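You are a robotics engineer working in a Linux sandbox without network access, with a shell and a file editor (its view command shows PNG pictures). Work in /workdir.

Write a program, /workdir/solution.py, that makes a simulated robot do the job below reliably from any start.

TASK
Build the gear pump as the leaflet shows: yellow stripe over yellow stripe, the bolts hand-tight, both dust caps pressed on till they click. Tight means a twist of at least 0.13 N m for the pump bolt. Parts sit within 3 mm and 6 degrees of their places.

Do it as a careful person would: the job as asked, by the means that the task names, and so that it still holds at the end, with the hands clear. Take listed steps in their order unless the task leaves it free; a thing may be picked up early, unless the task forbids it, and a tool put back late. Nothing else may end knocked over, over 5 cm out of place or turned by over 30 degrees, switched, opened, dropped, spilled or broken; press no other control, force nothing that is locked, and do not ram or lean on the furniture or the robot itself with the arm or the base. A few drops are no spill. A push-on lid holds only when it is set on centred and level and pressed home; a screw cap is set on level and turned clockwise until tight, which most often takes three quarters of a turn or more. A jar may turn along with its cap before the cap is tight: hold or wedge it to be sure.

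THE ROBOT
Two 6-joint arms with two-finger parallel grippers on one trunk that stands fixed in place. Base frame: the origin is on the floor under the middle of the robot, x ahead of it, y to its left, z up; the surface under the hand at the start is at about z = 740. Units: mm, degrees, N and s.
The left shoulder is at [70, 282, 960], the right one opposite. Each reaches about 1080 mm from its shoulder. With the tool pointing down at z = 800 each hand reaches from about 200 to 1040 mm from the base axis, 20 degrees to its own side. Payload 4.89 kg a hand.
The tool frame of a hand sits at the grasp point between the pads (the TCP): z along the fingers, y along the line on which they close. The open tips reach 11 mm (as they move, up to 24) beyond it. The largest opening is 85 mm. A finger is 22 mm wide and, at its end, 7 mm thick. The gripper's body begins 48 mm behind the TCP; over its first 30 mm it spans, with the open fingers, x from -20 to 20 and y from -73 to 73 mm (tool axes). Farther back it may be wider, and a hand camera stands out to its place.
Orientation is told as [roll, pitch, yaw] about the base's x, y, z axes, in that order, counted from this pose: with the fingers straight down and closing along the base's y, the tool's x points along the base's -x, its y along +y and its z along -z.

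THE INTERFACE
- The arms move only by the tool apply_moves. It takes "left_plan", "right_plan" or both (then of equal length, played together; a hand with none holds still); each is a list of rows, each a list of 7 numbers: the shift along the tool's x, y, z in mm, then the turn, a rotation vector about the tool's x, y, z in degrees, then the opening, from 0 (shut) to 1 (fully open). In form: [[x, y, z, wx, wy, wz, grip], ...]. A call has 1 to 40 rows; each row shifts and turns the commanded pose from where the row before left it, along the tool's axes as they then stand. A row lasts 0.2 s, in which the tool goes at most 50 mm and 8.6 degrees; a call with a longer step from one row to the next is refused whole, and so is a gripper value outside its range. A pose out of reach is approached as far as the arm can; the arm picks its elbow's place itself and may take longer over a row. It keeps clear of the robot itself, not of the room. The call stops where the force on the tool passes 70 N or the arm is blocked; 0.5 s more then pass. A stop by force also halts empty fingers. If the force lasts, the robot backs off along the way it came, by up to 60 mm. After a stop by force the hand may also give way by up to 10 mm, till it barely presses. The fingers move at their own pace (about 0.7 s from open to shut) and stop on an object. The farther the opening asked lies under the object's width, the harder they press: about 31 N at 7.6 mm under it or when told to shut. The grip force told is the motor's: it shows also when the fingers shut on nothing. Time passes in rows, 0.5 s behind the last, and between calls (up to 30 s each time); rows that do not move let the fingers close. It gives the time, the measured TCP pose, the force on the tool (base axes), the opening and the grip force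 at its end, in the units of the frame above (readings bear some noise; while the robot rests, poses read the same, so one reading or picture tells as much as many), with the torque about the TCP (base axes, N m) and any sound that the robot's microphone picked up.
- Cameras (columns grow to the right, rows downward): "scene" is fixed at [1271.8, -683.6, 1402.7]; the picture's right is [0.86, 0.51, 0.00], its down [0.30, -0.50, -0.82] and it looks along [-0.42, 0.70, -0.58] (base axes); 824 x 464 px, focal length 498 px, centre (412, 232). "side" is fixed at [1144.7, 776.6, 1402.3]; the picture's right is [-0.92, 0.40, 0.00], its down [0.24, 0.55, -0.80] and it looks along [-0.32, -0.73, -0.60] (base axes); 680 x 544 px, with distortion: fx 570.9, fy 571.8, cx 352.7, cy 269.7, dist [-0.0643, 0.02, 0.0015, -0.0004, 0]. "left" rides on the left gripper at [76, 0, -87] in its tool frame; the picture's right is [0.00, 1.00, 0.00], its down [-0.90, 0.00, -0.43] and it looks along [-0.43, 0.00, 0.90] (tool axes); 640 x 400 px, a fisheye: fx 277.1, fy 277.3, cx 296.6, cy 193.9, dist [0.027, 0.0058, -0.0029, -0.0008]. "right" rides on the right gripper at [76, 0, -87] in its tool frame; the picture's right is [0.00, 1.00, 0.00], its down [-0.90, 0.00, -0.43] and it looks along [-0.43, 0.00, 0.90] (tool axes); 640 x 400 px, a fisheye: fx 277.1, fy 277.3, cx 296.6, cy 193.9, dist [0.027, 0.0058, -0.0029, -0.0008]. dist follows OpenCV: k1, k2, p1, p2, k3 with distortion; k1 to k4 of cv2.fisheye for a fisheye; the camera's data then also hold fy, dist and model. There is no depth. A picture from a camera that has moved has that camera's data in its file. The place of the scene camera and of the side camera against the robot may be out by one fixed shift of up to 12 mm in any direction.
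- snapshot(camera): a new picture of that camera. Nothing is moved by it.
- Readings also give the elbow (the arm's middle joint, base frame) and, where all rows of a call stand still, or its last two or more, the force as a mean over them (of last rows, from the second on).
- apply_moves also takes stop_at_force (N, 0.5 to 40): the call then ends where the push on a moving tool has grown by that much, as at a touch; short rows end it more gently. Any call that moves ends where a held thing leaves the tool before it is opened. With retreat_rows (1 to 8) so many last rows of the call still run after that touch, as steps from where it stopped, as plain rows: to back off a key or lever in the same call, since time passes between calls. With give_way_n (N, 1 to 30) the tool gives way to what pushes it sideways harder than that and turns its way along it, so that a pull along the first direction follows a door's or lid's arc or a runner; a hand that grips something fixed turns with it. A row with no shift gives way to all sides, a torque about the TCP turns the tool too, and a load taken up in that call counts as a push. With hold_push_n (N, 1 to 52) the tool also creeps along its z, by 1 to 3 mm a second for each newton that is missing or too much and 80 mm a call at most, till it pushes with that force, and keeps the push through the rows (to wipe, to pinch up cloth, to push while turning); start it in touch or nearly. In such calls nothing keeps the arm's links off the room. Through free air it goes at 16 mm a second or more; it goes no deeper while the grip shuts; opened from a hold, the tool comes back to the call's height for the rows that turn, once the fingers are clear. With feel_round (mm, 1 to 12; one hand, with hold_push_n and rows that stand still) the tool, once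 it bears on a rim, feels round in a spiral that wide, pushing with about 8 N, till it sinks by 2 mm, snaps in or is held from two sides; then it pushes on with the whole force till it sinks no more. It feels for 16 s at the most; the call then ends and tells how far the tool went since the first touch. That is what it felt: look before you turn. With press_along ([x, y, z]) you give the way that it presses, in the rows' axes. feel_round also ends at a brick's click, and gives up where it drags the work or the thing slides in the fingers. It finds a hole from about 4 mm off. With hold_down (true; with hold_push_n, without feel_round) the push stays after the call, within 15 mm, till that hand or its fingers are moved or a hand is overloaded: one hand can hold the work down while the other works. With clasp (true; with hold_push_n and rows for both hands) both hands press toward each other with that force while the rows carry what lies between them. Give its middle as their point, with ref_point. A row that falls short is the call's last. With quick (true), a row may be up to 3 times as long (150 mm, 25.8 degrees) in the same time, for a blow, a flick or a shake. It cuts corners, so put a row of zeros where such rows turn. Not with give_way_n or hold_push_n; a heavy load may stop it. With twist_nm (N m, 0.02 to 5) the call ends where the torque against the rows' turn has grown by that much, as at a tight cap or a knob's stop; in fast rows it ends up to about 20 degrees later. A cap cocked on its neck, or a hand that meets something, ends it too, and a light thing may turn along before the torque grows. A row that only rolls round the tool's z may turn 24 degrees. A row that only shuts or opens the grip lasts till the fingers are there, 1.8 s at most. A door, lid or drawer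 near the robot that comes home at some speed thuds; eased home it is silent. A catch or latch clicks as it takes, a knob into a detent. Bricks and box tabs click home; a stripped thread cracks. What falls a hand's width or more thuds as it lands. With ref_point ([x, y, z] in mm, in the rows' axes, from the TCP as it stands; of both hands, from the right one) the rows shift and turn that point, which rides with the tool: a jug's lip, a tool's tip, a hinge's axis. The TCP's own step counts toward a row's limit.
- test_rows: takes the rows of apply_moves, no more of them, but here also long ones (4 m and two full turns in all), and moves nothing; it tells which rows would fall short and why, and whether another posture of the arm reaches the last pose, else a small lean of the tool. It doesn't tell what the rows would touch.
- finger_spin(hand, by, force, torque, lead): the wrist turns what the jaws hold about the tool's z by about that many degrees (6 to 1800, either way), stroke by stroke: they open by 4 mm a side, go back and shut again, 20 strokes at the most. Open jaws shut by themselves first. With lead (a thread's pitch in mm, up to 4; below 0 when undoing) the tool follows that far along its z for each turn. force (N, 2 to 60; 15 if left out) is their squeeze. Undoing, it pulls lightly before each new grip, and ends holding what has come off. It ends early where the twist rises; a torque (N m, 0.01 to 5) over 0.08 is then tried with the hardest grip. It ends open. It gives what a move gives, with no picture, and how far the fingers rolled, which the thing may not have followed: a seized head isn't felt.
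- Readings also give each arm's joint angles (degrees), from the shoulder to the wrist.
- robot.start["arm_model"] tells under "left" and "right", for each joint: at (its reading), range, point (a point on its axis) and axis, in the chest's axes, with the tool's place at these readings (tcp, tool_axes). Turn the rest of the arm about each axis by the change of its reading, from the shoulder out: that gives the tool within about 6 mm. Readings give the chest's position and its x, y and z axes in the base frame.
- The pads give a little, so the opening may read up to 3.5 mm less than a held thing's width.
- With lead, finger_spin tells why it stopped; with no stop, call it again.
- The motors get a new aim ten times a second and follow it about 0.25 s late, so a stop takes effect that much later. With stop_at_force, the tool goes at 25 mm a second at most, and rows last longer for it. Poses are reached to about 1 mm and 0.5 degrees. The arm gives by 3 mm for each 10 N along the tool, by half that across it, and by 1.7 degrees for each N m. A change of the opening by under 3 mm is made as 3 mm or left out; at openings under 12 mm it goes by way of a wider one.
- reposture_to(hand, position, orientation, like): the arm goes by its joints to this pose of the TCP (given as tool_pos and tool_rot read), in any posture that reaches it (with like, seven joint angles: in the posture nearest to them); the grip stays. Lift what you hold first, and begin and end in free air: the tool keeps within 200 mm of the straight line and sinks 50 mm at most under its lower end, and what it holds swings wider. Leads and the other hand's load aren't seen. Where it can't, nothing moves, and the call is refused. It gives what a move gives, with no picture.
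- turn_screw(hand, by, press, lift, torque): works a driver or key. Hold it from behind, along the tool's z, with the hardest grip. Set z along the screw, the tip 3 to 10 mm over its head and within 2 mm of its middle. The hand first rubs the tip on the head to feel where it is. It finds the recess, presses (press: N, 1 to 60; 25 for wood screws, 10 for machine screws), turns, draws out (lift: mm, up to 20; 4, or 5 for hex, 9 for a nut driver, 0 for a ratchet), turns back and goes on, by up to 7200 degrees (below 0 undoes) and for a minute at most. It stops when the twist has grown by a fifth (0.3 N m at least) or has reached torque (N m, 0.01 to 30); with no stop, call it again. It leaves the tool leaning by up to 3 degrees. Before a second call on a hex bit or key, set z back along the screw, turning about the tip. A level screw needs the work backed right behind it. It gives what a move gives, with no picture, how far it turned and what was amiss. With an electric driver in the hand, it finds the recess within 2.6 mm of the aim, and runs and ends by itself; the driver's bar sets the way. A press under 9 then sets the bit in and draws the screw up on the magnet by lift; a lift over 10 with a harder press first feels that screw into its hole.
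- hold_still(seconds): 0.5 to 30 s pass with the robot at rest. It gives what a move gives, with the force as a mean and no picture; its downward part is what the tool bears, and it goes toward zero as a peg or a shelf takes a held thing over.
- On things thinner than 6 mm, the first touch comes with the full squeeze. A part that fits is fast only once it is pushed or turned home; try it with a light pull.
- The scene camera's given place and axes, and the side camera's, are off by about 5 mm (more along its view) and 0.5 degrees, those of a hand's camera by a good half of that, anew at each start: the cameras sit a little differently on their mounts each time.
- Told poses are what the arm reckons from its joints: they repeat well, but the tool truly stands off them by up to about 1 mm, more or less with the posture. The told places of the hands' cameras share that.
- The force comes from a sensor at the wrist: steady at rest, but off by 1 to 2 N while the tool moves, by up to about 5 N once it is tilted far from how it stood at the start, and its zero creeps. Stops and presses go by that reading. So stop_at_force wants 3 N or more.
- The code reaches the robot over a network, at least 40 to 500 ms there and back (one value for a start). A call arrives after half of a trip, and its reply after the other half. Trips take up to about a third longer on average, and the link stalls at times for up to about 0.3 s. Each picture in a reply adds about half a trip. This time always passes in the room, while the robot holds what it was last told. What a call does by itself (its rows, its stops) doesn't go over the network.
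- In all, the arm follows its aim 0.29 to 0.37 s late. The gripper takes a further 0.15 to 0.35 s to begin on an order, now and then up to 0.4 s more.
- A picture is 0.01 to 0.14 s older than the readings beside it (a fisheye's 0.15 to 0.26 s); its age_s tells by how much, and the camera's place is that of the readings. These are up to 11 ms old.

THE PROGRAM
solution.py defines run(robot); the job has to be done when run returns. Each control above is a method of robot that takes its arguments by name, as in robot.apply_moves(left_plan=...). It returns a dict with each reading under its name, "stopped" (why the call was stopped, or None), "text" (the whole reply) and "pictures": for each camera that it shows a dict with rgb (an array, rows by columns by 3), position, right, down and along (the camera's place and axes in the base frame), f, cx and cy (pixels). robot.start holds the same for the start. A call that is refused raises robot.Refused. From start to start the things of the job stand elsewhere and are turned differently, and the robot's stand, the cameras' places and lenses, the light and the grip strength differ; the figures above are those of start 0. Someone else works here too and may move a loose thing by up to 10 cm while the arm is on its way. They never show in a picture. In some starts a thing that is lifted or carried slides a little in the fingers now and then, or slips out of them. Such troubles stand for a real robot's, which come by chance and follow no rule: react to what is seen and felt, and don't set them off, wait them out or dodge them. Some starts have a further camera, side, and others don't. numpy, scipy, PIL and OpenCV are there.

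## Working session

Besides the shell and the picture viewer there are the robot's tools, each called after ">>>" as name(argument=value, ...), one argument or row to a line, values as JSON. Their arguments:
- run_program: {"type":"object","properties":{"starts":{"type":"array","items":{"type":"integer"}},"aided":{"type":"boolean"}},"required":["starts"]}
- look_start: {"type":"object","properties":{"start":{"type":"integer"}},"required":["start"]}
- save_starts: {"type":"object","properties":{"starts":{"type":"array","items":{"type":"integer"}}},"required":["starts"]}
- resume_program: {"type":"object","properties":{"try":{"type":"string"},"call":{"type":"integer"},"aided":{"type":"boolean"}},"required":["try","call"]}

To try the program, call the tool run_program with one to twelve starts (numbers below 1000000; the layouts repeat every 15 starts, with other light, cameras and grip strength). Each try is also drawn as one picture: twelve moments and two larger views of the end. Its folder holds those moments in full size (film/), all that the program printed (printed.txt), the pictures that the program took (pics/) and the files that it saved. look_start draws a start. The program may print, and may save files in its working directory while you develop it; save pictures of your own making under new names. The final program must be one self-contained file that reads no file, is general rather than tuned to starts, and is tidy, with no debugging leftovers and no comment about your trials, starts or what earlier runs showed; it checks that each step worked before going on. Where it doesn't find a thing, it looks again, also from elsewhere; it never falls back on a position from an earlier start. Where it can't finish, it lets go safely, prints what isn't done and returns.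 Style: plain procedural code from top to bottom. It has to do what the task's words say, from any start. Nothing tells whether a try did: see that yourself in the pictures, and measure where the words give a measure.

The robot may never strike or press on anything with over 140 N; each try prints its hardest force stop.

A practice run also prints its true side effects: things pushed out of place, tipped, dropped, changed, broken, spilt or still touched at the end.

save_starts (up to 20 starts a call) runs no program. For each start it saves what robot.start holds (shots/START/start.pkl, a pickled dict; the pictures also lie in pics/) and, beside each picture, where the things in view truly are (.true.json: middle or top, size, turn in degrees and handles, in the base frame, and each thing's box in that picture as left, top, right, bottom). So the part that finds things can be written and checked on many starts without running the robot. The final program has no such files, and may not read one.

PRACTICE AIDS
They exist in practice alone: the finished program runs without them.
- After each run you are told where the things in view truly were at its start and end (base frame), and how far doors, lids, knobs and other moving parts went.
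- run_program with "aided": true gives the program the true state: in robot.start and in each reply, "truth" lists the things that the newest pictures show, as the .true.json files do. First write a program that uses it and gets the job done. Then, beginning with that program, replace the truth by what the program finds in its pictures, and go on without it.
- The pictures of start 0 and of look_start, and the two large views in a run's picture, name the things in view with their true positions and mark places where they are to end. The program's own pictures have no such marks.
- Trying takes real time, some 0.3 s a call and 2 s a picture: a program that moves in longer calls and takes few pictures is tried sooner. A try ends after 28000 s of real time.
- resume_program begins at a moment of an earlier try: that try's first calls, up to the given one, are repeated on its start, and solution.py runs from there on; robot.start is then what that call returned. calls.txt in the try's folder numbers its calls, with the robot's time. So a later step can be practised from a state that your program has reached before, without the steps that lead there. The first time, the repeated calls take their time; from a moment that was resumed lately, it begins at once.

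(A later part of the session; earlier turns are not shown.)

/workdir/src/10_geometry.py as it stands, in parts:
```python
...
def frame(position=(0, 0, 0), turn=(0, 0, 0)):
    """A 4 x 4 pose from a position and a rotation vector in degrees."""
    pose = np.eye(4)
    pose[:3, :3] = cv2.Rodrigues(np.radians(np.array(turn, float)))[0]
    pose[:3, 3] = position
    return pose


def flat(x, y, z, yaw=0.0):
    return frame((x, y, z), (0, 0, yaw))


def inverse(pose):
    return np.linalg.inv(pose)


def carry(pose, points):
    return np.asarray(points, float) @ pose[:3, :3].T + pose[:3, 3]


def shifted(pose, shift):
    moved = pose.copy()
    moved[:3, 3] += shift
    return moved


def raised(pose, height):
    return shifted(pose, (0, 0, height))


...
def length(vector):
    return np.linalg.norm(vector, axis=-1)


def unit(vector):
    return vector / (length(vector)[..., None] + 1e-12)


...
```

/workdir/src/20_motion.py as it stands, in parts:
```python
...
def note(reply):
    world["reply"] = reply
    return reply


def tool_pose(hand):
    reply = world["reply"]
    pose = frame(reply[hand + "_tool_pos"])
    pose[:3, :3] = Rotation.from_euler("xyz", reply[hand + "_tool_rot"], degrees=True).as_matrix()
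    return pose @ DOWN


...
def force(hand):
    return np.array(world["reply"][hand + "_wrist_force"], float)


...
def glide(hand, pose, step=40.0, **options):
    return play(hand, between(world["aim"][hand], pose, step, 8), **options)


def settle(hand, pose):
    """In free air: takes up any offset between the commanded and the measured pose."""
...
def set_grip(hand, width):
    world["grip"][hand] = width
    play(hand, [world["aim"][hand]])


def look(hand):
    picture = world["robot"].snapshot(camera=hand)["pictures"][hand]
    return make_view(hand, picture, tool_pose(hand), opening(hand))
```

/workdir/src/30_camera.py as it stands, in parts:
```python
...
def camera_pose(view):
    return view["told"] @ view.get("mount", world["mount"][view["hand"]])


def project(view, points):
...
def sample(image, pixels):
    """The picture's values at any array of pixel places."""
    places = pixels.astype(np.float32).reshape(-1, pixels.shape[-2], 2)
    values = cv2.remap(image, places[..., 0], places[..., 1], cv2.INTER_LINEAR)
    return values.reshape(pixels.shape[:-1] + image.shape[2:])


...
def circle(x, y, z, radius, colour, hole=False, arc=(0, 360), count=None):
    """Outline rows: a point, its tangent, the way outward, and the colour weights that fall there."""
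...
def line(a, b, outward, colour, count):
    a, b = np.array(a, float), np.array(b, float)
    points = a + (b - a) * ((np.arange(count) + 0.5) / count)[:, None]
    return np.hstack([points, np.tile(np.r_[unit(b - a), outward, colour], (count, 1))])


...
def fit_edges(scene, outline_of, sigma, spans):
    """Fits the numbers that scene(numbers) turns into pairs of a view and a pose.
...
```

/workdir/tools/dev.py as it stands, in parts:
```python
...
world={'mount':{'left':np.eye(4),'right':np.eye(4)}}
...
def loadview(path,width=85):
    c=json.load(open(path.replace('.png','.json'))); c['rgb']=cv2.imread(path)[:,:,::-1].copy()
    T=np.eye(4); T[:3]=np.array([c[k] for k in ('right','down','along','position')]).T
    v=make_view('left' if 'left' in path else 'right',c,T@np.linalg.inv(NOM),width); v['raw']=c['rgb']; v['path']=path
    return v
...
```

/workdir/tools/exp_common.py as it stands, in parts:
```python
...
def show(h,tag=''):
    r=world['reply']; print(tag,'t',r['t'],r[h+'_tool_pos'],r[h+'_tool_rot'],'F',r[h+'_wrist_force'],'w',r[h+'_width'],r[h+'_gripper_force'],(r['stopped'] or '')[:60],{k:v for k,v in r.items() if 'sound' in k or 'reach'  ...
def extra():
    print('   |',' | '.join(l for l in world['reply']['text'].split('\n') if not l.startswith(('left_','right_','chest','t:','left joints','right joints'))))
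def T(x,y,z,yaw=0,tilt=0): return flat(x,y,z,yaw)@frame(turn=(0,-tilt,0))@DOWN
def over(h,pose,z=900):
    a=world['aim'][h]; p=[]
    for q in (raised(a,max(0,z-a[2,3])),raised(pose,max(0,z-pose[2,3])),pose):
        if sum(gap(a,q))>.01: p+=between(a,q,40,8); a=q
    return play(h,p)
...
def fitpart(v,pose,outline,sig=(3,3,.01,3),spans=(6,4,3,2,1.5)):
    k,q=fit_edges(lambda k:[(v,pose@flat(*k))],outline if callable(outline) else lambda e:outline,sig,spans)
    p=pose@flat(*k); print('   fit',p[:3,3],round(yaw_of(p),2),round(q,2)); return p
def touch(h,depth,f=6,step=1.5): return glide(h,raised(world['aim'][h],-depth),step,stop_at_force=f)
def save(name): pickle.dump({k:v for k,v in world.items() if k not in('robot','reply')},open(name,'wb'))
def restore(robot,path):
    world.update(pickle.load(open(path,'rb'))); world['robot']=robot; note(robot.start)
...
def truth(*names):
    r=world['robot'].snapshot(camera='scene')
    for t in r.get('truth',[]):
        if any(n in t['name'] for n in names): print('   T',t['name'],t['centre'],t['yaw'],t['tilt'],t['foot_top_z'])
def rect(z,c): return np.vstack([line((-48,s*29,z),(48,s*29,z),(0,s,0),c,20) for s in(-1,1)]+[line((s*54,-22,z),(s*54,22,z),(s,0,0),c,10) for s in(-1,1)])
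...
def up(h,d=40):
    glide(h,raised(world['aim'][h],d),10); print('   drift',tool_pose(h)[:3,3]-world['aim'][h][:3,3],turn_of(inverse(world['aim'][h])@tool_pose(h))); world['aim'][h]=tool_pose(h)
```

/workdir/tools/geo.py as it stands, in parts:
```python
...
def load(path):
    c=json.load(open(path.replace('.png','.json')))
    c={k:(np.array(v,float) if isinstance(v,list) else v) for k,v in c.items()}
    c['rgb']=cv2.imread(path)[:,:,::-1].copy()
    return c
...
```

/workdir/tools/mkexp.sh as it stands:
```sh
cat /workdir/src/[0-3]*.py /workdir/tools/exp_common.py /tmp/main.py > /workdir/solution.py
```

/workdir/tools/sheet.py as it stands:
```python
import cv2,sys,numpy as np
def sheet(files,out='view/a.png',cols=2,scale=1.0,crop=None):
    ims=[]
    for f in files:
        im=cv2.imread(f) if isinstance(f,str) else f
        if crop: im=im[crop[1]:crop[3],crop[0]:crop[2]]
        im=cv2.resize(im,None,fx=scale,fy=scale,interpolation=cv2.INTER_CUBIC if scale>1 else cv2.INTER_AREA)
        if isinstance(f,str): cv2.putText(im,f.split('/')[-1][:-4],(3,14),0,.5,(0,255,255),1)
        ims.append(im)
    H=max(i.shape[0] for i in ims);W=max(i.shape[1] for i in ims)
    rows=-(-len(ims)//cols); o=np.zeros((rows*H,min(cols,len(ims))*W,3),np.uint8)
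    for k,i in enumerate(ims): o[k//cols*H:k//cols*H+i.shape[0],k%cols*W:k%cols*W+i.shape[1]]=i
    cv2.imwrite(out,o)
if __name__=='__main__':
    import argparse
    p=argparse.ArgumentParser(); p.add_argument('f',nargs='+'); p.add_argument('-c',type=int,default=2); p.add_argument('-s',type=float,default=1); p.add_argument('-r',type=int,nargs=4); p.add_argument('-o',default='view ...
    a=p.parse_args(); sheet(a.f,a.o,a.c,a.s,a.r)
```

```bash
cd /workdir; ls runs/012_start13/pics/*right.png | xargs -n1 basename | tr '\n' ' '; f=($(ls runs/012_start13/pics/*right.png)); n=${#f[@]}; python3 tools/sheet.py ${f[1]} ${f[$((n-3))]} ${f[$((n-1))]} -c 3 -s 2.4 -r 190 40 410 330
```

```text
446_right.png 449_right.png 451_right.png 453_right.png 455_right.png 457_right.png 459_right.png 470_right.png 472_right.png 475_right.png 478_right.png 507_right.png 510_right.png 
```

View /workdir/view/a.png

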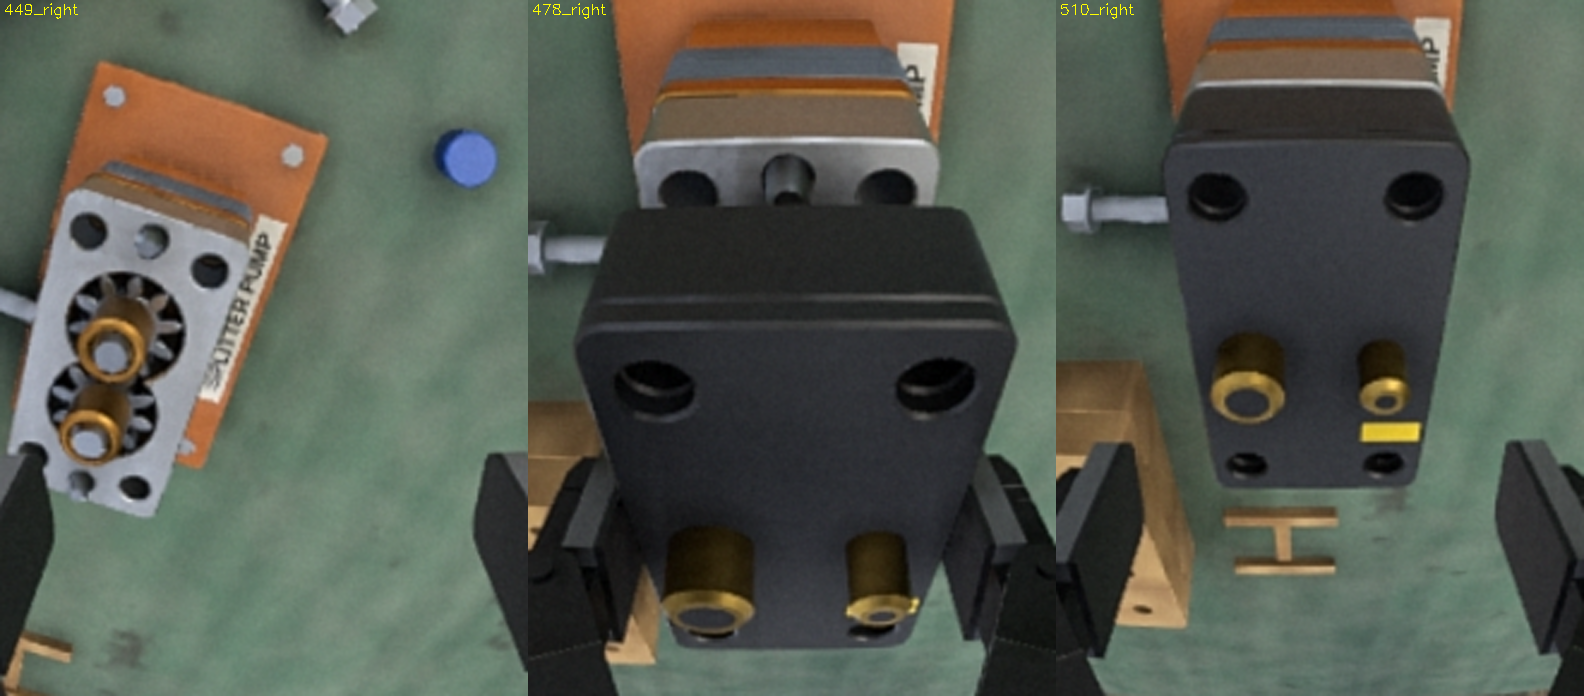

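```bash
cd /workdir; cat > tools/t1.py <<'E'
from dev import *
w=pickle.load(open('runs/012_start13/w.pkl','rb')); world['mount']=w['mount']
fs=sorted(glob.glob('data/survey13/pics/*_right.png')); print(fs)
vs=[loadview(f) for f in fs]
ims=[]
for c in ((822,-127),(829,-50),(864,-381),(899,127)):
    v=min(vs,key=lambda v:length(camera_pose(v)[:2,3]-c))
    X,Y=np.meshgrid(np.arange(-50,50,.3),np.arange(-50,50,.3),indexing='ij')
    ims.append(sample(v['raw'],project(v,np.dstack([X+c[0],Y+c[1],0*X+748])))[:,:,::-1])
sheet(ims,cols=4)
E
python3 tools/t1.py
```

```text
['data/survey13/pics/000_right.png', 'data/survey13/pics/004_right.png', 'data/survey13/pics/008_right.png', 'data/survey13/pics/011_right.png', 'data/survey13/pics/015_right.png', 'data/survey13/pics/018_right.png', 'data/survey13/pics/022_right.png', 'data/survey13/pics/025_right.png']
```

View /workdir/view/a.png

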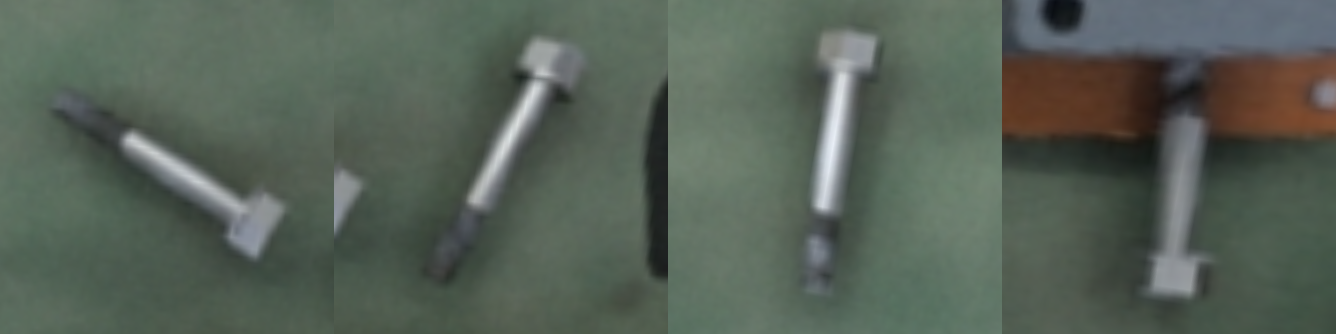

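```bash
cd /workdir; tail -1 runs/012_start13/calls.txt; cat >> tools/exp_common.py <<'E'
def lying(x,y,heading,z=750,pitch=4.5): return flat(x,y,z,heading)@frame(turn=(0,90-pitch,0))
def bolt_outline(eye):
    side=unit(np.array([-eye[1],eye[0],0])); o=[]
    for s in(-1,1): o.append(line(s*5*side+(0,0,-3),s*5*side+(0,0,-42),s*side,ANY,16))
    a=np.degrees(np.arctan2(eye[1],eye[0]))
    tip=circle(0,0,-65,4.5,ANY,arc=(a-60,a+60) if eye[2]>-65 else (a+120,a+240),count=6); tip[:,6:9]=(0,0,-1)
    fl=circle(0,0,0,10,ANY,arc=(a-80,a+80),count=12); fl[:,6:9]=(0,0,-1)
    return np.vstack(o+[tip,fl])
E
cat > /tmp/main.py <<'E'
def run(robot):
    restore(robot,'/workdir/runs/012_start13/w.pkl'); h='right'; P=world['pumpR']
    world['aim'][h]=tool_pose(h)
    world['grip'][h]=30
    B=lying(864-27,-381+3,174)
    over(h,T(850,-381,820,174,0),950); v=look(h)
    def fit(v,B):
        k,q=fit_edges(lambda k:[(v,shifted(flat(*B[:3,3],k[2])@flat(*-B[:3,3])@B,(k[0],k[1],0)))],bolt_outline,(4,4,5),(10,6,4,3,2,1.5)); print('bolt',k,q)
        return shifted(flat(*B[:3,3],k[2])@flat(*-B[:3,3])@B,(k[0],k[1],0))
    B=fit(v,B); hd=np.degrees(np.arctan2(B[1,2],B[0,2])); c=carry(B,(0,0,-19)); print(B[:3,3],hd,c)
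    # lowest finger corner 1.5 above the mat, under the grip point
    R=T(0,0,0,hd,-45); low=np.array([c[0],c[1],741.5]); g=shifted(R,low-carry(R,(-11,0,24.4)))
    glide(h,g@frame((0,0,-40))); look(h); glide(h,g,10); settle(h,g); show(h,'at'); look(h); set_grip(h,0); show(h,'grip'); look(h)
    held=inverse(tool_pose(h))@B; print(held)
    glide(h,raised(g,60),10); look(h); truth('bolt')
    hole=carry(P,(42,-19,0)); best=None
    for az in range(0,360,5):
        t=flat(hole[0],hole[1],860+65+3,az)@inverse(held); s=t[:2,2]@unit(np.array([.6,.8]))
        if best is None or s>best[0]: best=s,t
    tgt=best[1]; print(tgt)
    glide(h,raised(g,180)); glide(h,shifted(tgt,(-60,-150,20))); glide(h,raised(tgt,20)); glide(h,tgt); settle(h,tgt); show(h,'over'); look(h); truth('bolt')
    for d in ((2.5,0),(0,2.5),(-1.5,0),(0,-1.5),(1.5,0),(0,1.5)):
        glide(h,shifted(tgt,(*d,0))); touch(h,10,4); print(d,tool_pose(h)[:3,3]-tgt[:3,3],force(h)); glide(h,raised(world['aim'][h],tgt[2,3]-world['aim'][h][2,3]),8)
    glide(h,tgt); touch(h,30,5); show(h,'down'); look(h); truth('bolt'); set_grip(h,30); extra(); glide(h,world['aim'][h]@frame((0,0,-50))); look(h); truth('bolt','cover')
    over(h,T(640,-300,1000,0),950)
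    h='left'; P=world['pump']; hole=carry(P,(42,-19,0)); world['aim'][h]=tool_pose(h); world['grip'][h]=30
    over(h,T(hole[0],hole[1],930,-20),950); look(h)
    set_grip(h,0); touch(h,45,4); show(h,'head top'); top=tool_pose(h)[2,3]-24; glide(h,raised(world['aim'][h],5)); set_grip(h,28)
    glide(h,T(hole[0],hole[1],top-7+23.8,-20)); look(h); glide(h,raised(world['aim'][h],.01)); save('w1.pkl')
    for k in range(4):
        note(robot.finger_spin(hand=h,by=720,torque=0.25,lead=1.5)); show(h,'spin'); extra(); truth('bolt','cover')
    look(h); world['aim'][h]=tool_pose(h); world['grip'][h]=30; glide(h,raised(world['aim'][h],40))
    save('w.pkl')
E
sh tools/mkexp.sh
```

```text
457 682.4 s apply_moves
```

>>> resume_program(
  try="012_start13",
  call=457,
  aided=true,
)

```text
start 13: the program ran to its end; ended at 778 s after 66 calls; force stops 0; side effects: none; picture: runs/013_start13/film.png
truly, at the start (base frame, mm): bronze bushing middle [774.0, 321.0, 750.0], turned -161.0 degrees; bronze bushing middle [810.0, 244.0, 750.0], turned -59.0 degrees; bronze bushing middle [753.0, 212.0, 750.0], turned 160.0 degrees; bronze bushing middle [706.0, 128.0, 750.0], turned -166.0 degrees; dowel pin middle [950.0, 281.0, 799.0], turned -90.0 degrees; dowel pin middle [950.0, 241.0, 799.0], turned -90.0 degrees; drive gear middle [626.0, 166.0, 790.0], turned 102.0 degrees; idler gear middle [950.0, 331.0, 813.0], turned -90.0 degrees; wear plate middle [864.0, 398.0, 753.0], turned -93.0 degrees; gear housing middle [663.0, 5.0, 751.0], turned 95.0 degrees; pump cover middle [1025.0, -333.0, 761.0], turned -94.0 degrees; blue dust cap middle [735.0, 1.0, 749.0], turned 97.0 degrees; red dust cap middle [759.0, -364.0, 749.0], turned -133.0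 degrees; pump bolt middle [822.0, -127.0, 747.0], turned -55.0 degrees; pump bolt middle [829.0, -50.0, 747.0], turned -97.0 degrees; pump bolt middle [864.0, -381.0, 747.0], turned -77.0 degrees
truly, at the end (base frame, mm): bronze bushing middle [840.0, 116.0, 842.0], turned 163.0 degrees; dowel pin middle [840.0, 55.0, 815.0], turned -98.0 degrees; drive gear middle [840.0, 116.0, 804.0], turned 104.0 degrees; idler gear middle [840.0, 85.0, 823.0], turned -88.0 degrees; wear plate middle [840.0, 100.0, 806.0], turned -90.0 degrees; gear housing middle [840.0, 101.0, 821.0], turned 90.0 degrees; pump cover middle [840.0, 102.0, 854.0], turned -90.0 degrees; blue dust cap middle [735.0, 1.0, 749.0], turned 97.0 degrees; red dust cap middle [759.0, -364.0, 749.0], turned -133.0 degrees; pump bolt middle [822.0, -127.0, 747.0], turned -55.0 degrees; pump bolt middle [829.0, -50.0, 747.0], turned -97.0 degrees; pump bolt middle [865.0, -375.0, 747.0], turned -82.0 degrees; pump bolt middle [899.0, 127.0, 752.0], turned -3.0 degrees; leaflet middle [1093.0, 181.0, 873.0], turned -91.0 degrees
 85 [733.0, 762.0]
   T pump bolt [899.0, 127.0, 752.0] -3.0 94 [740.0, 764.0]
   | 
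   T pump cover [840.0, 102.0, 854.0] -90.0 0 [833.0, 875.0]
   T pump bolt [822.0, -127.0, 747.0] -55.0 85 [733.0, 762.0]
   T pump bolt [829.0, -50.0, 747.0] -97.0 85 [733.0, 762.0]
   T pump bolt [865.0, -375.0, 747.0] -82.0 85 [733.0, 762.0]
   T pump bolt [899.0, 127.0, 752.0] -3.0 94 [740.0, 764.0]
head top t 760.5 [821.4, 57.8, 885.0] [0.0, -0.3, -19.9] F [0.1, -0.2, -0.1] w 0.0 30.6  
spin t 767.9 [820.1, 58.5, 884.3] [0.1, 0.1, -19.9] F [0.2, 0.3, 0.2] w 0.0 31.5 the grip shut on nothing 
   | fingers rolled: 0.0 | strokes: 0 | stopped: the grip shut on nothing
   T pump cover [840.0, 102.0, 854.0] -90.0 0 [833.0, 875.0]
   T pump bolt [822.0, -127.0, 747.0] -55.0 85 [733.0, 762.0]
   T pump bolt [829.0, -50.0, 747.0] -97.0 85 [733.0, 762.0]
   T pump bolt [865.0, -375.0, 747.0] -82.0 85 [733.0, 762.0]
   T pump bolt [899.0, 127.0, 752.0] -3.0 94 [740.0, 764.0]
spin t 770.5 [820.2, 58.2, 884.3] [0.1, 0.1, -19.9] F [0.3, -0.2, -0.3] w 0.0 32.3 the jaws are shut, and hold nothing 
   | fingers rolled: 0.0 | strokes: 0 | stopped: the jaws are shut, and hold nothing
   T pump cover [840.0, 102.0, 854.0] -90.0 0 [833.0, 875.0]
   T pump bolt [822.0, -127.0, 747.0] -55.0 85 [733.0, 762.0]
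   T pump bolt [829.0, -50.0, 747.0] -97.0 85 [733.0, 762.0]
   T pump bolt [865.0, -375.0, 747.0] -82.0 85 [733.0, 762.0]
   T pump bolt [899.0, 127.0, 752.0] -3.0 94 [740.0, 764.0]
spin t 773.2 [820.2, 58.2, 884.3] [0.1, 0.1, -19.9] F [0.2, 0.0, -0.5] w 0.0 31.6 the jaws are shut, and hold nothing 
   | fingers rolled: 0.0 | strokes: 0 | stopped: the jaws are shut, and hold nothing
   T pump cover [840.0, 102.0, 854.0] -90.0 0 [833.0, 875.0]
   T pump bolt [822.0, -127.0, 747.0] -55.0 85 [733.0, 762.0]
   T pump bolt [829.0, -50.0, 747.0] -97.0 85 [733.0, 762.0]
   T pump bolt [865.0, -375.0, 747.0] -82.0 85 [733.0, 762.0]
   T pump bolt [899.0, 127.0, 752.0] -3.0 94 [740.0, 764.0]
spin t 775.9 [820.2, 58.2, 884.3] [0.1, 0.1, -19.9] F [0.2, -0.1, -0.6] w 0.0 32.4 the jaws are shut, and hold nothing 
   | fingers rolled: 0.0 | strokes: 0 | stopped: the jaws are shut, and hold nothing
   T pump cover [840.0, 102.0, 854.0] -90.0 0 [833.0, 875.0]
   T pump bolt [822.0, -127.0, 747.0] -55.0 85 [733.0, 762.0]
   T pump bolt [829.0, -50.0, 747.0] -97.0 85 [733.0, 762.0]
   T pump bolt [865.0, -375.0, 747.0] -82.0 85 [733.0, 762.0]
   T pump bolt [899.0, 127.0, 752.0] -3.0 94 [740.0, 764.0]
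```

```bash
cd /workdir; grep -v "T pump bolt \[8[29][29].0, \(-127\|-50\|127\)" runs/013_start13/printed.txt | cut -c1-200 | head -42
```

```text
bolt [ 0.14  2.64 -3.22] 0.68
[ 837.14 -375.36  750.  ] 170.78449682614558 [ 855.84 -378.39  748.51]
at t 693.3 [846.4, -372.3, 774.7] [-1.3, 44.7, 167.9] F [2.4, -1.6, 1.6] w 30.4 0.0  {'right hand out of reach, approached as far as the arm can': 'row 1 (row 1: joint 6 at its end (1 is at the should
grip t 695.3 [846.7, -372.7, 777.2] [-1.3, 44.9, 167.9] F [2.6, -1.9, 5.9] w 0.0 32.9  
[[ -0.76   0.04  -0.65 -25.42]
 [  0.02   1.     0.03   4.9 ]
 [  0.65   0.01  -0.76  12.96]
 [  0.     0.     0.     1.  ]]
   T pump bolt [865.0, -375.0, 747.0] -82.0 85 [733.0, 762.0]
[[ -0.52  -0.75   0.41 806.03]
 [ -0.56   0.66   0.51  34.66]
 [ -0.65   0.03  -0.76 921.16]
 [  0.     0.     0.     1.  ]]
over t 707.9 [806.4, 34.3, 921.6] [2.8, -40.2, 47.2] F [2.3, -1.5, 0.2] w 0.0 34.8  
   T pump bolt [865.0, -375.0, 747.0] -82.0 85 [733.0, 762.0]
(2.5, 0) [ 2.87 -0.06 -9.26] [ 2.2 -1.7  0.8]
(0, 2.5) [ 0.37  3.14 -9.56] [ 2.3 -1.5  0.4]
(-1.5, 0) [-1.63  0.94 -9.36] [ 1.7 -1.4  0.7]
(0, -1.5) [ -0.53   0.24 -10.06] [ 2.1 -1.5  0.6]
(1.5, 0) [  1.37   2.54 -10.16] [ 1.9 -1.9  0.7]
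(0, 1.5) [-1.03  4.14 -9.86] [ 2.4 -1.5  0.8]
down t 741.8 [803.7, 36.7, 892.1] [2.8, -40.2, 47.1] F [2.6, -1.4, 1.0] w 0.0 34.3  
   T pump bolt [865.0, -375.0, 747.0] -82.0 85 [733.0, 762.0]
   | 
   T pump cover [840.0, 102.0, 854.0] -90.0 0 [833.0, 875.0]
   T pump bolt [865.0, -375.0, 747.0] -82.0 85 [733.0, 762.0]
head top t 760.5 [821.4, 57.8, 885.0] [0.0, -0.3, -19.9] F [0.1, -0.2, -0.1] w 0.0 30.6  
spin t 767.9 [820.1, 58.5, 884.3] [0.1, 0.1, -19.9] F [0.2, 0.3, 0.2] w 0.0 31.5 the grip shut on nothing 
   | fingers rolled: 0.0 | strokes: 0 | stopped: the grip shut on nothing
   T pump cover [840.0, 102.0, 854.0] -90.0 0 [833.0, 875.0]
   T pump bolt [865.0, -375.0, 747.0] -82.0 85 [733.0, 762.0]
spin t 770.5 [820.2, 58.2, 884.3] [0.1, 0.1, -19.9] F [0.3, -0.2, -0.3] w 0.0 32.3 the jaws are shut, and hold nothing 
   | fingers rolled: 0.0 | strokes: 0 | stopped: the jaws are shut, and hold nothing
   T pump cover [840.0, 102.0, 854.0] -90.0 0 [833.0, 875.0]
   T pump bolt [865.0, -375.0, 747.0] -82.0 85 [733.0, 762.0]
spin t 773.2 [820.2, 58.2, 884.3] [0.1, 0.1, -19.9] F [0.2, 0.0, -0.5] w 0.0 31.6 the jaws are shut, and hold nothing 
   | fingers rolled: 0.0 | strokes: 0 | stopped: the jaws are shut, and hold nothing
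   T pump cover [840.0, 102.0, 854.0] -90.0 0 [833.0, 875.0]
   T pump bolt [865.0, -375.0, 747.0] -82.0 85 [733.0, 762.0]
spin t 775.9 [820.2, 58.2, 884.3] [0.1, 0.1, -19.9] F [0.2, -0.1, -0.6] w 0.0 32.4 the jaws are shut, and hold nothing 
   | fingers rolled: 0.0 | strokes: 0 | stopped: the jaws are shut, and hold nothing
   T pump cover [840.0, 102.0, 854.0] -90.0 0 [833.0, 875.0]
```

```bash
cd /workdir
python3 - <<'E'
s=open('/tmp/main.py').read()
s=s.replace("B=lying(864-27,-381+3,174)","B=lying(829-24,-50+12,154)").replace("T(850,-381,820,174,0)","T(820,-45,820,154,0)")
s=s.replace("glide(h,shifted(tgt,(-60,-150,20))); ","")
s=s.replace("        note(robot.finger_spin(hand=h,by=720,torque=0.25,lead=1.5)); show(h,'spin'); extra(); truth('bolt','cover')","        r=note(robot.finger_spin(hand=h,by=720,torque=0.25,lead=1.5)); show(h,'spin'); extra(); truth('bolt','cover')\n        if r['stopped']: break")
open('/tmp/main.py','w').write(s)
s=open('/workdir/tools/exp_common.py').read()
s=s.replace("if any(n in t['name'] for n in names):","if any(n in t['name'] for n in names) and t['centre'][2]>775:")
open('/workdir/tools/exp_common.py','w').write(s)
E
sh tools/mkexp.sh
```

```text
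(no output)
```

>>> resume_program(
  try="012_start13",
  call=457,
  aided=true,
)

```text
start 13: the program ran to its end; ended at 870 s after 58 calls; force stops 0; side effects: none; picture: runs/014_start13/film.png
truly, at the start (base frame, mm): bronze bushing middle [774.0, 321.0, 750.0], turned -161.0 degrees; bronze bushing middle [810.0, 244.0, 750.0], turned -59.0 degrees; bronze bushing middle [753.0, 212.0, 750.0], turned 160.0 degrees; bronze bushing middle [706.0, 128.0, 750.0], turned -166.0 degrees; dowel pin middle [950.0, 281.0, 799.0], turned -90.0 degrees; dowel pin middle [950.0, 241.0, 799.0], turned -90.0 degrees; drive gear middle [626.0, 166.0, 790.0], turned 102.0 degrees; idler gear middle [950.0, 331.0, 813.0], turned -90.0 degrees; wear plate middle [864.0, 398.0, 753.0], turned -93.0 degrees; gear housing middle [663.0, 5.0, 751.0], turned 95.0 degrees; pump cover middle [1025.0, -333.0, 761.0], turned -94.0 degrees; blue dust cap middle [735.0, 1.0, 749.0], turned 97.0 degrees; red dust cap middle [759.0, -364.0, 749.0], turned -133.0 degrees; pump bolt middle [822.0, -127.0, 747.0], turned -55.0 degrees; pump bolt middle [829.0, -50.0, 747.0], turned -97.0 degrees; pump bolt middle [864.0, -381.0, 747.0], turned -77.0 degrees
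truly, at the end (base frame, mm): wear plate middle [840.0, 100.0, 806.0], turned -90.0 degrees; gear housing middle [840.0, 100.0, 821.0], turned 90.0 degrees; pump cover middle [840.0, 100.0, 854.0], turned -89.0 degrees; blue dust cap middle [735.0, 1.0, 749.0], turned 97.0 degrees; red dust cap middle [759.0, -364.0, 749.0], turned -133.0 degrees; pump bolt middle [822.0, -127.0, 747.0], turned -55.0 degrees; pump bolt middle [821.0, 58.0, 834.0], turned -140.0 degrees; pump bolt middle [864.0, -381.0, 747.0], turned -77.0 degrees; pump bolt middle [899.0, 127.0, 752.0], turned -3.0 degrees; leaflet middle [1093.0, 181.0, 873.0], turned -91.0 degrees
bolt [-0.62 -0.03 -2.03] 0.66
[804.38 -38.03 750.  ] 151.97376260542475 [821.1  -46.93 748.51]
at t 690.5 [812.3, -42.3, 767.2] [-0.3, 44.6, 151.8] F [1.6, -1.2, 1.9] w 30.4 0.0  
grip t 692.5 [812.5, -42.5, 766.5] [-0.3, 44.6, 151.9] F [1.8, -1.4, 1.7] w 9.2 42.9  
[[ -0.76   0.    -0.65 -18.19]
 [  0.     1.    -0.    -0.09]
 [  0.65  -0.    -0.76   5.24]
 [  0.     0.     0.     1.  ]]
   T pump bolt [829.0, -51.0, 808.0] -97.0 85 [793.0, 822.0]
[[ -0.43  -0.82   0.38 810.78]
 [ -0.62   0.58   0.53  44.64]
 [ -0.65  -0.    -0.76 920.05]
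 [  0.     0.     0.     1.  ]]
over t 702.1 [810.9, 44.5, 920.3] [0.1, -40.7, 55.0] F [2.3, -0.9, 0.3] w 9.2 42.5  
   T pump bolt [821.0, 59.0, 900.0] -136.0 0 [862.0, 938.0]
(2.5, 0) [ 2.82 -0.74 -9.45] [ 1.9 -1.5  0.3]
(0, 2.5) [ 0.42  2.06 -2.45] [ 1.8 -2.2  0.5]
(-1.5, 0) [-1.38 -0.54 -1.25] [ 3.  -1.4  0.9]
(0, -1.5) [ 0.02 -0.84 -3.35] [ 2.4 -0.9  0.9]
(1.5, 0) [ 2.02  0.56 -9.85] [ 2.6 -1.7  0.3]
(0, 1.5) [ 0.32  1.26 -9.85] [ 2.1 -1.4  0.2]
down t 733.9 [811.1, 44.7, 890.9] [0.1, -41.0, 55.1] F [2.4, -1.3, 0.0] w 9.2 42.5  
   T pump bolt [821.0, 59.0, 871.0] -137.0 0 [833.0, 909.0]
   | 
   T pump cover [840.0, 100.0, 854.0] -89.0 0 [833.0, 875.0]
   T pump bolt [821.0, 58.0, 840.0] -135.0 0 [802.0, 878.0]
head top t 751.0 [821.4, 58.4, 901.5] [0.0, -0.1, -20.0] F [-0.3, 0.3, 0.9] w 0.0 30.5 stopped in row 21 (left hand): the force on the tool changed 
spin t 808.7 [821.0, 58.2, 891.4] [0.2, -0.3, -20.1] F [0.3, 0.1, 0.2] w 26.0 0.0  
   | fingers rolled: 720.0 | strokes: 6
   T pump cover [840.0, 100.0, 854.0] -89.0 0 [833.0, 875.0]
   T pump bolt [821.0, 58.0, 837.0] -140.0 0 [799.0, 875.0]
spin t 867.9 [821.0, 58.3, 888.4] [0.4, -0.9, -19.2] F [0.0, 0.3, 0.4] w 26.0 0.0 the twist at the wrist rose to the torque asked for 
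   | fingers rolled: 691.0 | strokes: 7 | stopped: the twist at the wrist rose to the torque asked for
   T pump cover [840.0, 100.0, 854.0] -89.0 0 [833.0, 875.0]
   T pump bolt [821.0, 58.0, 834.0] -140.0 0 [796.0, 872.0]
```

```bash
cd /workdir; d=$(ls -d runs/* | tail -1); echo $d; cut -c1-200 $d/printed.txt | head -26
```

```text
runs/014_start13
bolt [-0.62 -0.03 -2.03] 0.66
[804.38 -38.03 750.  ] 151.97376260542475 [821.1  -46.93 748.51]
at t 690.5 [812.3, -42.3, 767.2] [-0.3, 44.6, 151.8] F [1.6, -1.2, 1.9] w 30.4 0.0  
grip t 692.5 [812.5, -42.5, 766.5] [-0.3, 44.6, 151.9] F [1.8, -1.4, 1.7] w 9.2 42.9  
[[ -0.76   0.    -0.65 -18.19]
 [  0.     1.    -0.    -0.09]
 [  0.65  -0.    -0.76   5.24]
 [  0.     0.     0.     1.  ]]
   T pump bolt [829.0, -51.0, 808.0] -97.0 85 [793.0, 822.0]
[[ -0.43  -0.82   0.38 810.78]
 [ -0.62   0.58   0.53  44.64]
 [ -0.65  -0.    -0.76 920.05]
 [  0.     0.     0.     1.  ]]
over t 702.1 [810.9, 44.5, 920.3] [0.1, -40.7, 55.0] F [2.3, -0.9, 0.3] w 9.2 42.5  
   T pump bolt [821.0, 59.0, 900.0] -136.0 0 [862.0, 938.0]
(2.5, 0) [ 2.82 -0.74 -9.45] [ 1.9 -1.5  0.3]
(0, 2.5) [ 0.42  2.06 -2.45] [ 1.8 -2.2  0.5]
(-1.5, 0) [-1.38 -0.54 -1.25] [ 3.  -1.4  0.9]
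(0, -1.5) [ 0.02 -0.84 -3.35] [ 2.4 -0.9  0.9]
(1.5, 0) [ 2.02  0.56 -9.85] [ 2.6 -1.7  0.3]
(0, 1.5) [ 0.32  1.26 -9.85] [ 2.1 -1.4  0.2]
down t 733.9 [811.1, 44.7, 890.9] [0.1, -41.0, 55.1] F [2.4, -1.3, 0.0] w 9.2 42.5  
   T pump bolt [821.0, 59.0, 871.0] -137.0 0 [833.0, 909.0]
   | 
   T pump cover [840.0, 100.0, 854.0] -89.0 0 [833.0, 875.0]
   T pump bolt [821.0, 58.0, 840.0] -135.0 0 [802.0, 878.0]
```

```bash
cd /workdir; tail -1 runs/014_start13/calls.txt
cat > /tmp/main.py <<'E'
def run(robot):
    restore(robot,'/workdir/runs/014_start13/w.pkl'); h='left'; P=world['pump']
    world['aim'][h]=tool_pose(h); top=world['aim'][h]
    world['grip'][h]=40; over(h,T(735,1,800,-90+0),930); b=fitpart(look(h),flat(735,1,740),circle(0,0,18,11,(-.5,-.5,1)))
    over(h,T(735,1,800,0),800); g=T(b[0,3],b[1,3],758-10+24,0); glide(h,g,10); settle(h,g); look(h); set_grip(h,19); show(h,'grip'); look(h)
    held=inverse(tool_pose(h))@b; c=carry(P,(0,15,0)); tgt=flat(c[0],c[1],875+3,0)@inverse(held)
    over(h,tgt,930); settle(h,tgt); look(h); truth('cap')
    for d in ((3.5,0),(0,3.5),(2.5,0),(0,2.5),(1.5,0),(0,1.5)):
        glide(h,shifted(tgt,(*d,0))); touch(h,20,3); print(d,tool_pose(h)[:3,3]-tgt[:3,3],force(h),world['reply'].get('sound')); glide(h,raised(world['aim'][h],tgt[2,3]-world['aim'][h][2,3]),8)
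    glide(h,tgt); touch(h,20,3); show(h,'set'); truth('cap')
    for k in range(5):
        glide(h,raised(world['aim'][h],-2)); show(h,'push'); extra()
    truth('cap'); look(h); glide(h,raised(world['aim'][h],5)); set_grip(h,34); up(h,25); look(h); truth('cap'); set_grip(h,0)
    touch(h,40,3); show(h,'top')
    for k in range(9):
        glide(h,raised(world['aim'][h],-2)); show(h,'push'); extra()
    up(h,45); set_grip(h,34); look(h); truth('cap')
    over(h,top,930); world['grip'][h]=26; glide(h,raised(top,-40))
    for t in (.4,.7,1.2,2):
        r=note(robot.finger_spin(hand=h,by=60,torque=t,lead=1.5)); show(h,f'spin {t}'); extra()
    truth('bolt')
E
sh tools/mkexp.sh
```

```text
515 870.3 s apply_moves
```

>>> resume_program(
  try="014_start13",
  call=515,
  aided=true,
)

```text
start 13: the program ran to its end; ended at 989 s after 65 calls; force stops 0; side effects: none; picture: runs/015_start13/film.png
truly, at the start (base frame, mm): bronze bushing middle [774.0, 321.0, 750.0], turned -161.0 degrees; bronze bushing middle [810.0, 244.0, 750.0], turned -59.0 degrees; bronze bushing middle [753.0, 212.0, 750.0], turned 160.0 degrees; bronze bushing middle [706.0, 128.0, 750.0], turned -166.0 degrees; dowel pin middle [950.0, 281.0, 799.0], turned -90.0 degrees; dowel pin middle [950.0, 241.0, 799.0], turned -90.0 degrees; drive gear middle [626.0, 166.0, 790.0], turned 102.0 degrees; idler gear middle [950.0, 331.0, 813.0], turned -90.0 degrees; wear plate middle [864.0, 398.0, 753.0], turned -93.0 degrees; gear housing middle [663.0, 5.0, 751.0], turned 95.0 degrees; pump cover middle [1025.0, -333.0, 761.0], turned -94.0 degrees; blue dust cap middle [735.0, 1.0, 749.0], turned 97.0 degrees; red dust cap middle [759.0, -364.0, 749.0], turned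 -133.0 degrees; pump bolt middle [822.0, -127.0, 747.0], turned -55.0 degrees; pump bolt middle [829.0, -50.0, 747.0], turned -97.0 degrees; pump bolt middle [864.0, -381.0, 747.0], turned -77.0 degrees
truly, at the end (base frame, mm): wear plate middle [840.0, 100.0, 806.0], turned -90.0 degrees; gear housing middle [840.0, 100.0, 821.0], turned 90.0 degrees; pump cover middle [840.0, 100.0, 854.0], turned -89.0 degrees; blue dust cap middle [855.0, 101.0, 870.0], turned 101.0 degrees; red dust cap middle [759.0, -364.0, 749.0], turned -133.0 degrees; pump bolt middle [822.0, -127.0, 747.0], turned -55.0 degrees; pump bolt middle [821.0, 58.0, 834.0], turned -154.0 degrees; pump bolt middle [864.0, -381.0, 747.0], turned -77.0 degrees; pump bolt middle [899.0, 127.0, 752.0], turned -3.0 degrees; leaflet middle [1093.0, 181.0, 873.0], turned -91.0 degrees
e force on the tool changed 
   T blue dust cap [855.0, 100.0, 871.0] 98.0 0 [862.0, 880.0]
push t 914.9 [855.5, 100.6, 893.7] [0.2, -0.2, -0.2] F [-0.3, 1.2, 3.6] w 22.4 16.8  
   | 
push t 916.0 [855.6, 100.6, 893.7] [0.2, -0.3, -0.2] F [-0.9, 1.3, 7.1] w 22.4 16.5  
   | 
push t 917.0 [855.5, 100.6, 893.6] [0.2, -0.5, -0.1] F [0.4, 1.2, 9.9] w 22.4 16.4  
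   | 
push t 918.1 [855.6, 100.6, 892.4] [0.2, -0.4, -0.2] F [-1.2, 1.7, 11.9] w 22.4 16.6  
   | 
push t 919.8 [855.5, 100.5, 891.4] [0.1, -0.3, -0.1] F [0.2, 1.7, 14.1] w 22.4 20.4  
   | 
   T blue dust cap [855.0, 100.0, 871.0] 101.0 0 [862.0, 880.0]
   drift [-0.11 -0.03 -0.1 ] [ 0.1 -0.1 -0.1]
   T blue dust cap [855.0, 100.0, 871.0] 101.0 0 [862.0, 880.0]
top t 929.9 [855.3, 100.3, 904.0] [0.1, -0.2, -0.2] F [0.3, -0.2, 0.9] w 0.0 33.0 stopped in row 10 (left hand): the force on the tool changed 
push t 931.0 [855.3, 100.3, 903.9] [0.1, -0.2, -0.2] F [-0.4, -0.3, 3.4] w 0.0 32.7  
   | 
push t 932.0 [855.4, 100.3, 903.8] [0.1, -0.3, -0.2] F [-0.4, 0.0, 7.0] w 0.0 33.7  
   | 
push t 933.0 [855.5, 100.3, 903.7] [0.1, -0.4, -0.1] F [-0.9, 0.2, 10.3] w 0.0 33.1  
   | 
push t 934.1 [855.3, 100.3, 903.5] [0.1, -0.6, -0.1] F [0.7, 0.3, 13.2] w 0.0 33.3  
   | 
push t 935.2 [855.5, 100.4, 903.2] [0.1, -0.5, -0.1] F [-1.8, 1.0, 17.3] w 0.0 32.5  
   | 
push t 936.2 [855.2, 100.8, 902.4] [0.1, -0.5, -0.1] F [-0.6, 1.6, 16.8] w 0.0 32.7  
   | heard: snap
push t 937.3 [855.2, 100.8, 902.3] [0.1, -0.5, -0.2] F [-2.9, 1.1, 20.0] w 0.0 33.7  
   | 
push t 938.3 [855.2, 100.8, 902.3] [0.1, -0.5, -0.2] F [-3.7, 1.3, 23.4] w 0.0 32.6  
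   | 
push t 939.3 [855.2, 100.8, 902.3] [0.1, -0.6, -0.2] F [-4.0, 1.6, 27.2] w 0.0 33.4  
   | 
   drift [ 0.2 -0.2  0. ] [ 0.  -0.   0.1]
   T blue dust cap [855.0, 101.0, 870.0] 101.0 0 [861.0, 879.0]
spin 0.4 t 959.1 [820.5, 58.4, 888.5] [0.5, -0.9, -28.3] F [-0.1, 0.3, -0.7] w 26.0 0.1 the twist at the wrist rose to the torque asked for 
   | fingers rolled: 1.0 | strokes: 2 | stopped: the twist at the wrist rose to the torque asked for
spin 0.7 t 966.9 [820.8, 58.6, 888.4] [1.0, 0.2, -88.1] F [-0.3, 0.5, -0.3] w 26.4 0.0  
   | fingers rolled: 60.0 | strokes: 1
spin 1.2 t 974.7 [821.3, 58.7, 888.4] [0.6, 1.0, -148.7] F [-0.3, 0.1, -0.2] w 26.4 0.0  
   | fingers rolled: 60.0 | strokes: 1
spin 2 t 988.2 [821.5, 58.6, 888.5] [0.2, 1.2, -164.3] F [-0.1, -0.2, 0.4] w 26.9 0.0  
   | fingers rolled: 60.0 | strokes: 1
   T pump bolt [821.0, 58.0, 834.0] -154.0 0 [796.0, 872.0]
```

```bash
cd /workdir; d=$(ls -d runs/* | tail -1); echo $d; grep -v "^   | $" $d/printed.txt | cut -c1-160 | head -20
```

```text
runs/015_start13
   fit [735.03   1.35 740.  ] -0.0 0.82
grip t 880.8 [734.8, 1.6, 771.9] [0.2, -0.1, -0.2] F [0.3, 0.6, 0.6] w 22.4 16.9  
   T blue dust cap [855.0, 100.0, 887.0] 97.0 0 [878.0, 896.0]
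(3.5, 0) [ 3.49 -0.33 -3.7 ] [-0.1  0.5  1.2] None
(0, 3.5) [ 0.09  2.97 -4.1 ] [ 0.5 -0.3  0.7] None
(2.5, 0) [ 2.29 -0.23 -4.3 ] [-0.4  1.   0.5] None
(0, 2.5) [ 0.09  1.87 -5.2 ] [ 0.8 -0.1  0.5] None
(1.5, 0) [ 0.89  0.17 -5.7 ] [0.4 0.5 0.8] None
(0, 1.5) [-0.11  1.07 -5.9 ] [ 0.4 -0.5  0.7] None
set t 913.5 [855.5, 100.6, 893.8] [0.2, -0.1, -0.2] F [0.0, 0.8, 1.3] w 22.4 16.9 stopped in row 14 (left hand): the force on the tool changed 
   T blue dust cap [855.0, 100.0, 871.0] 98.0 0 [862.0, 880.0]
push t 914.9 [855.5, 100.6, 893.7] [0.2, -0.2, -0.2] F [-0.3, 1.2, 3.6] w 22.4 16.8  
push t 916.0 [855.6, 100.6, 893.7] [0.2, -0.3, -0.2] F [-0.9, 1.3, 7.1] w 22.4 16.5  
push t 917.0 [855.5, 100.6, 893.6] [0.2, -0.5, -0.1] F [0.4, 1.2, 9.9] w 22.4 16.4  
push t 918.1 [855.6, 100.6, 892.4] [0.2, -0.4, -0.2] F [-1.2, 1.7, 11.9] w 22.4 16.6  
push t 919.8 [855.5, 100.5, 891.4] [0.1, -0.3, -0.1] F [0.2, 1.7, 14.1] w 22.4 20.4  
   T blue dust cap [855.0, 100.0, 871.0] 101.0 0 [862.0, 880.0]
   drift [-0.11 -0.03 -0.1 ] [ 0.1 -0.1 -0.1]
   T blue dust cap [855.0, 100.0, 871.0] 101.0 0 [862.0, 880.0]
top t 929.9 [855.3, 100.3, 904.0] [0.1, -0.2, -0.2] F [0.3, -0.2, 0.9] w 0.0 33.0 stopped in row 10 (left hand): the force on the tool changed 
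```

```bash
cd /workdir
cat > tools/t2.py <<'E'
from dev import *
rows={}
ims=[]
for s in range(15):
    tr=json.load(open(f'shots/{s}/pics/000_scene.true.json'))['things']
    vs=[loadview(f) for f in sorted(glob.glob(f'data/survey{s}/pics/*_[lr]*.png')) if '000_' not in f]
    d=[t for t in tr if t['name']=='idler gear'][0]; A=d['centre'][0]<800
    P=flat(860,d['centre'][1]+231,740,90) if A else flat(840,d['centre'][1]-231,740,-90)
    pts={'orange':[carry(P,p) for p in((70,0,6),(-70,0,6),(70,15,6))],'base':[carry(P,p) for p in((0,20,62),(0,-20,62),(25,21,62))],'wood':[carry(P,p) for p in((-256,110,60),(-161,122,60),(200,90,45))]}
    for t in tr:
        X=flat(*t['centre'],t['yaw']); n=t['name']
        if n=='wear plate': pts['bronze']=[carry(X,p) for p in((0,20,4),(0,-20,4))]
        if n=='gear housing': pts['steel']=[carry(X,p) for p in((0,22,11),(0,-22,11))]
        if n=='pump cover': pts['dark']=[carry(X,p) for p in((30,0,7),(-35,5,7))]
        if 'dust' in n: pts[n.split()[0]]=[carry(X,(0,0,9))]
    for k,ps in pts.items():
        for p in ps:
            for v in sorted(vs,key=lambda v:length(camera_pose(v)[:2,3]-p[:2]))[:4]:
                uv=project(v,np.array([p])); 
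                if 100<uv[0,0]<500 and 5<uv[0,1]<230: rows.setdefault(k,[]).append(np.log(sample(v['rgb'],uv)[0]+.03))
    m=[np.median((cv2.GaussianBlur(v['raw'].astype('f4'),(0,0),.6)/np.maximum(v['rgb'],1e-3)).reshape(-1,3),0) for v in vs]
    print(s,np.round(m[0]),np.round(m[1]),np.round(m[4]),np.round(m[5]))
    ims.append(vs[2]['raw'][:,:,::-1])
for k,r in rows.items():
    r=np.array(r); f=np.stack([r[:,0]-r[:,1],r[:,2]-r[:,1],r.mean(1)],1)
    print(k,len(r),'r-g',np.percentile(f[:,0],(5,50,95)),'b-g',np.percentile(f[:,1],(5,50,95)),'lum',np.percentile(f[:,2],(5,50,95)))
sheet(ims,cols=4,scale=.6)
E
python3 tools/t2.py
```

```text
0 [ 97. 118. 100.] [103. 125. 105.] [ 90. 110.  93.] [ 94. 113.  95.]
1 [ 95. 114.  93.] [ 91. 107.  91.] [ 89. 107.  87.] [ 90. 106.  89.]
2 [ 87. 106.  92.] [ 86. 109.  98.] [ 98. 119. 103.] [74. 94. 85.]
3 [ 97. 110.  88.] [107. 130. 113.] [ 91. 104.  83.] [120. 145. 126.]
4 [ 87. 111.  98.] [83. 99. 83.] [ 83. 106.  94.] [82. 99. 84.]
5 [ 97. 119. 108.] [ 93. 113. 101.] [ 90. 111. 100.] [ 84. 103.  92.]
6 [ 86. 104.  90.] [101. 120. 106.] [82. 99. 86.] [ 92. 110.  96.]
7 [ 97. 117.  98.] [108. 129. 109.] [102. 122. 103.] [109. 129. 108.]
8 [100. 115.  96.] [ 92. 106.  88.] [101. 117.  97.] [ 94. 109.  90.]
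9 [ 98. 112.  93.] [105. 121. 102.] [84. 97. 80.] [107. 123. 103.]
10 [ 99. 124. 114.] [ 95. 112.  99.] [ 92. 115. 106.] [ 89. 105.  93.]
11 [ 90. 104.  86.] [78. 91. 77.] [ 89. 104.  86.] [80. 92. 77.]
12 [ 93. 119. 106.] [101. 121. 105.] [ 78. 100.  88.] [105. 126. 107.]
13 [102. 116.  96.] [100. 119. 103.] [101. 114.  95.] [ 96. 115. 100.]
14 [ 89. 108.  96.] [102. 122. 107.] [ 91. 110.  98.] [104. 123. 107.]
orange 107 r-g [0.03 0.61 0.68] b-g [-0.34 -0.2   0.28] lum [-1.35 -0.02  0.22]
base 106 r-g [0.06 0.08 0.1 ] b-g [0.2  0.23 0.24] lum [0.13 0.2  0.32]
wood 140 r-g [0.31 0.38 0.43] b-g [-0.24 -0.2  -0.02] lum [-0.03  0.18  0.5 ]
bronze 85 r-g [0.44 0.5  0.55] b-g [-0.73 -0.65 -0.56] lum [-0.11  0.14  0.45]
steel 91 r-g [0.14 0.16 0.2 ] b-g [0.11 0.15 0.19] lum [0.4  0.63 0.87]
dark 88 r-g [0.13 0.16 0.21] b-g [0.11 0.15 0.22] lum [-0.51 -0.29  0.18]
blue 45 r-g [-0.33 -0.24 -0.03] b-g [0.59 0.72 0.78] lum [-0.1   0.04  0.27]
red 45 r-g [0.88 1.18 1.3 ] b-g [0.02 0.06 0.11] lum [-0.22 -0.05  0.15]
```

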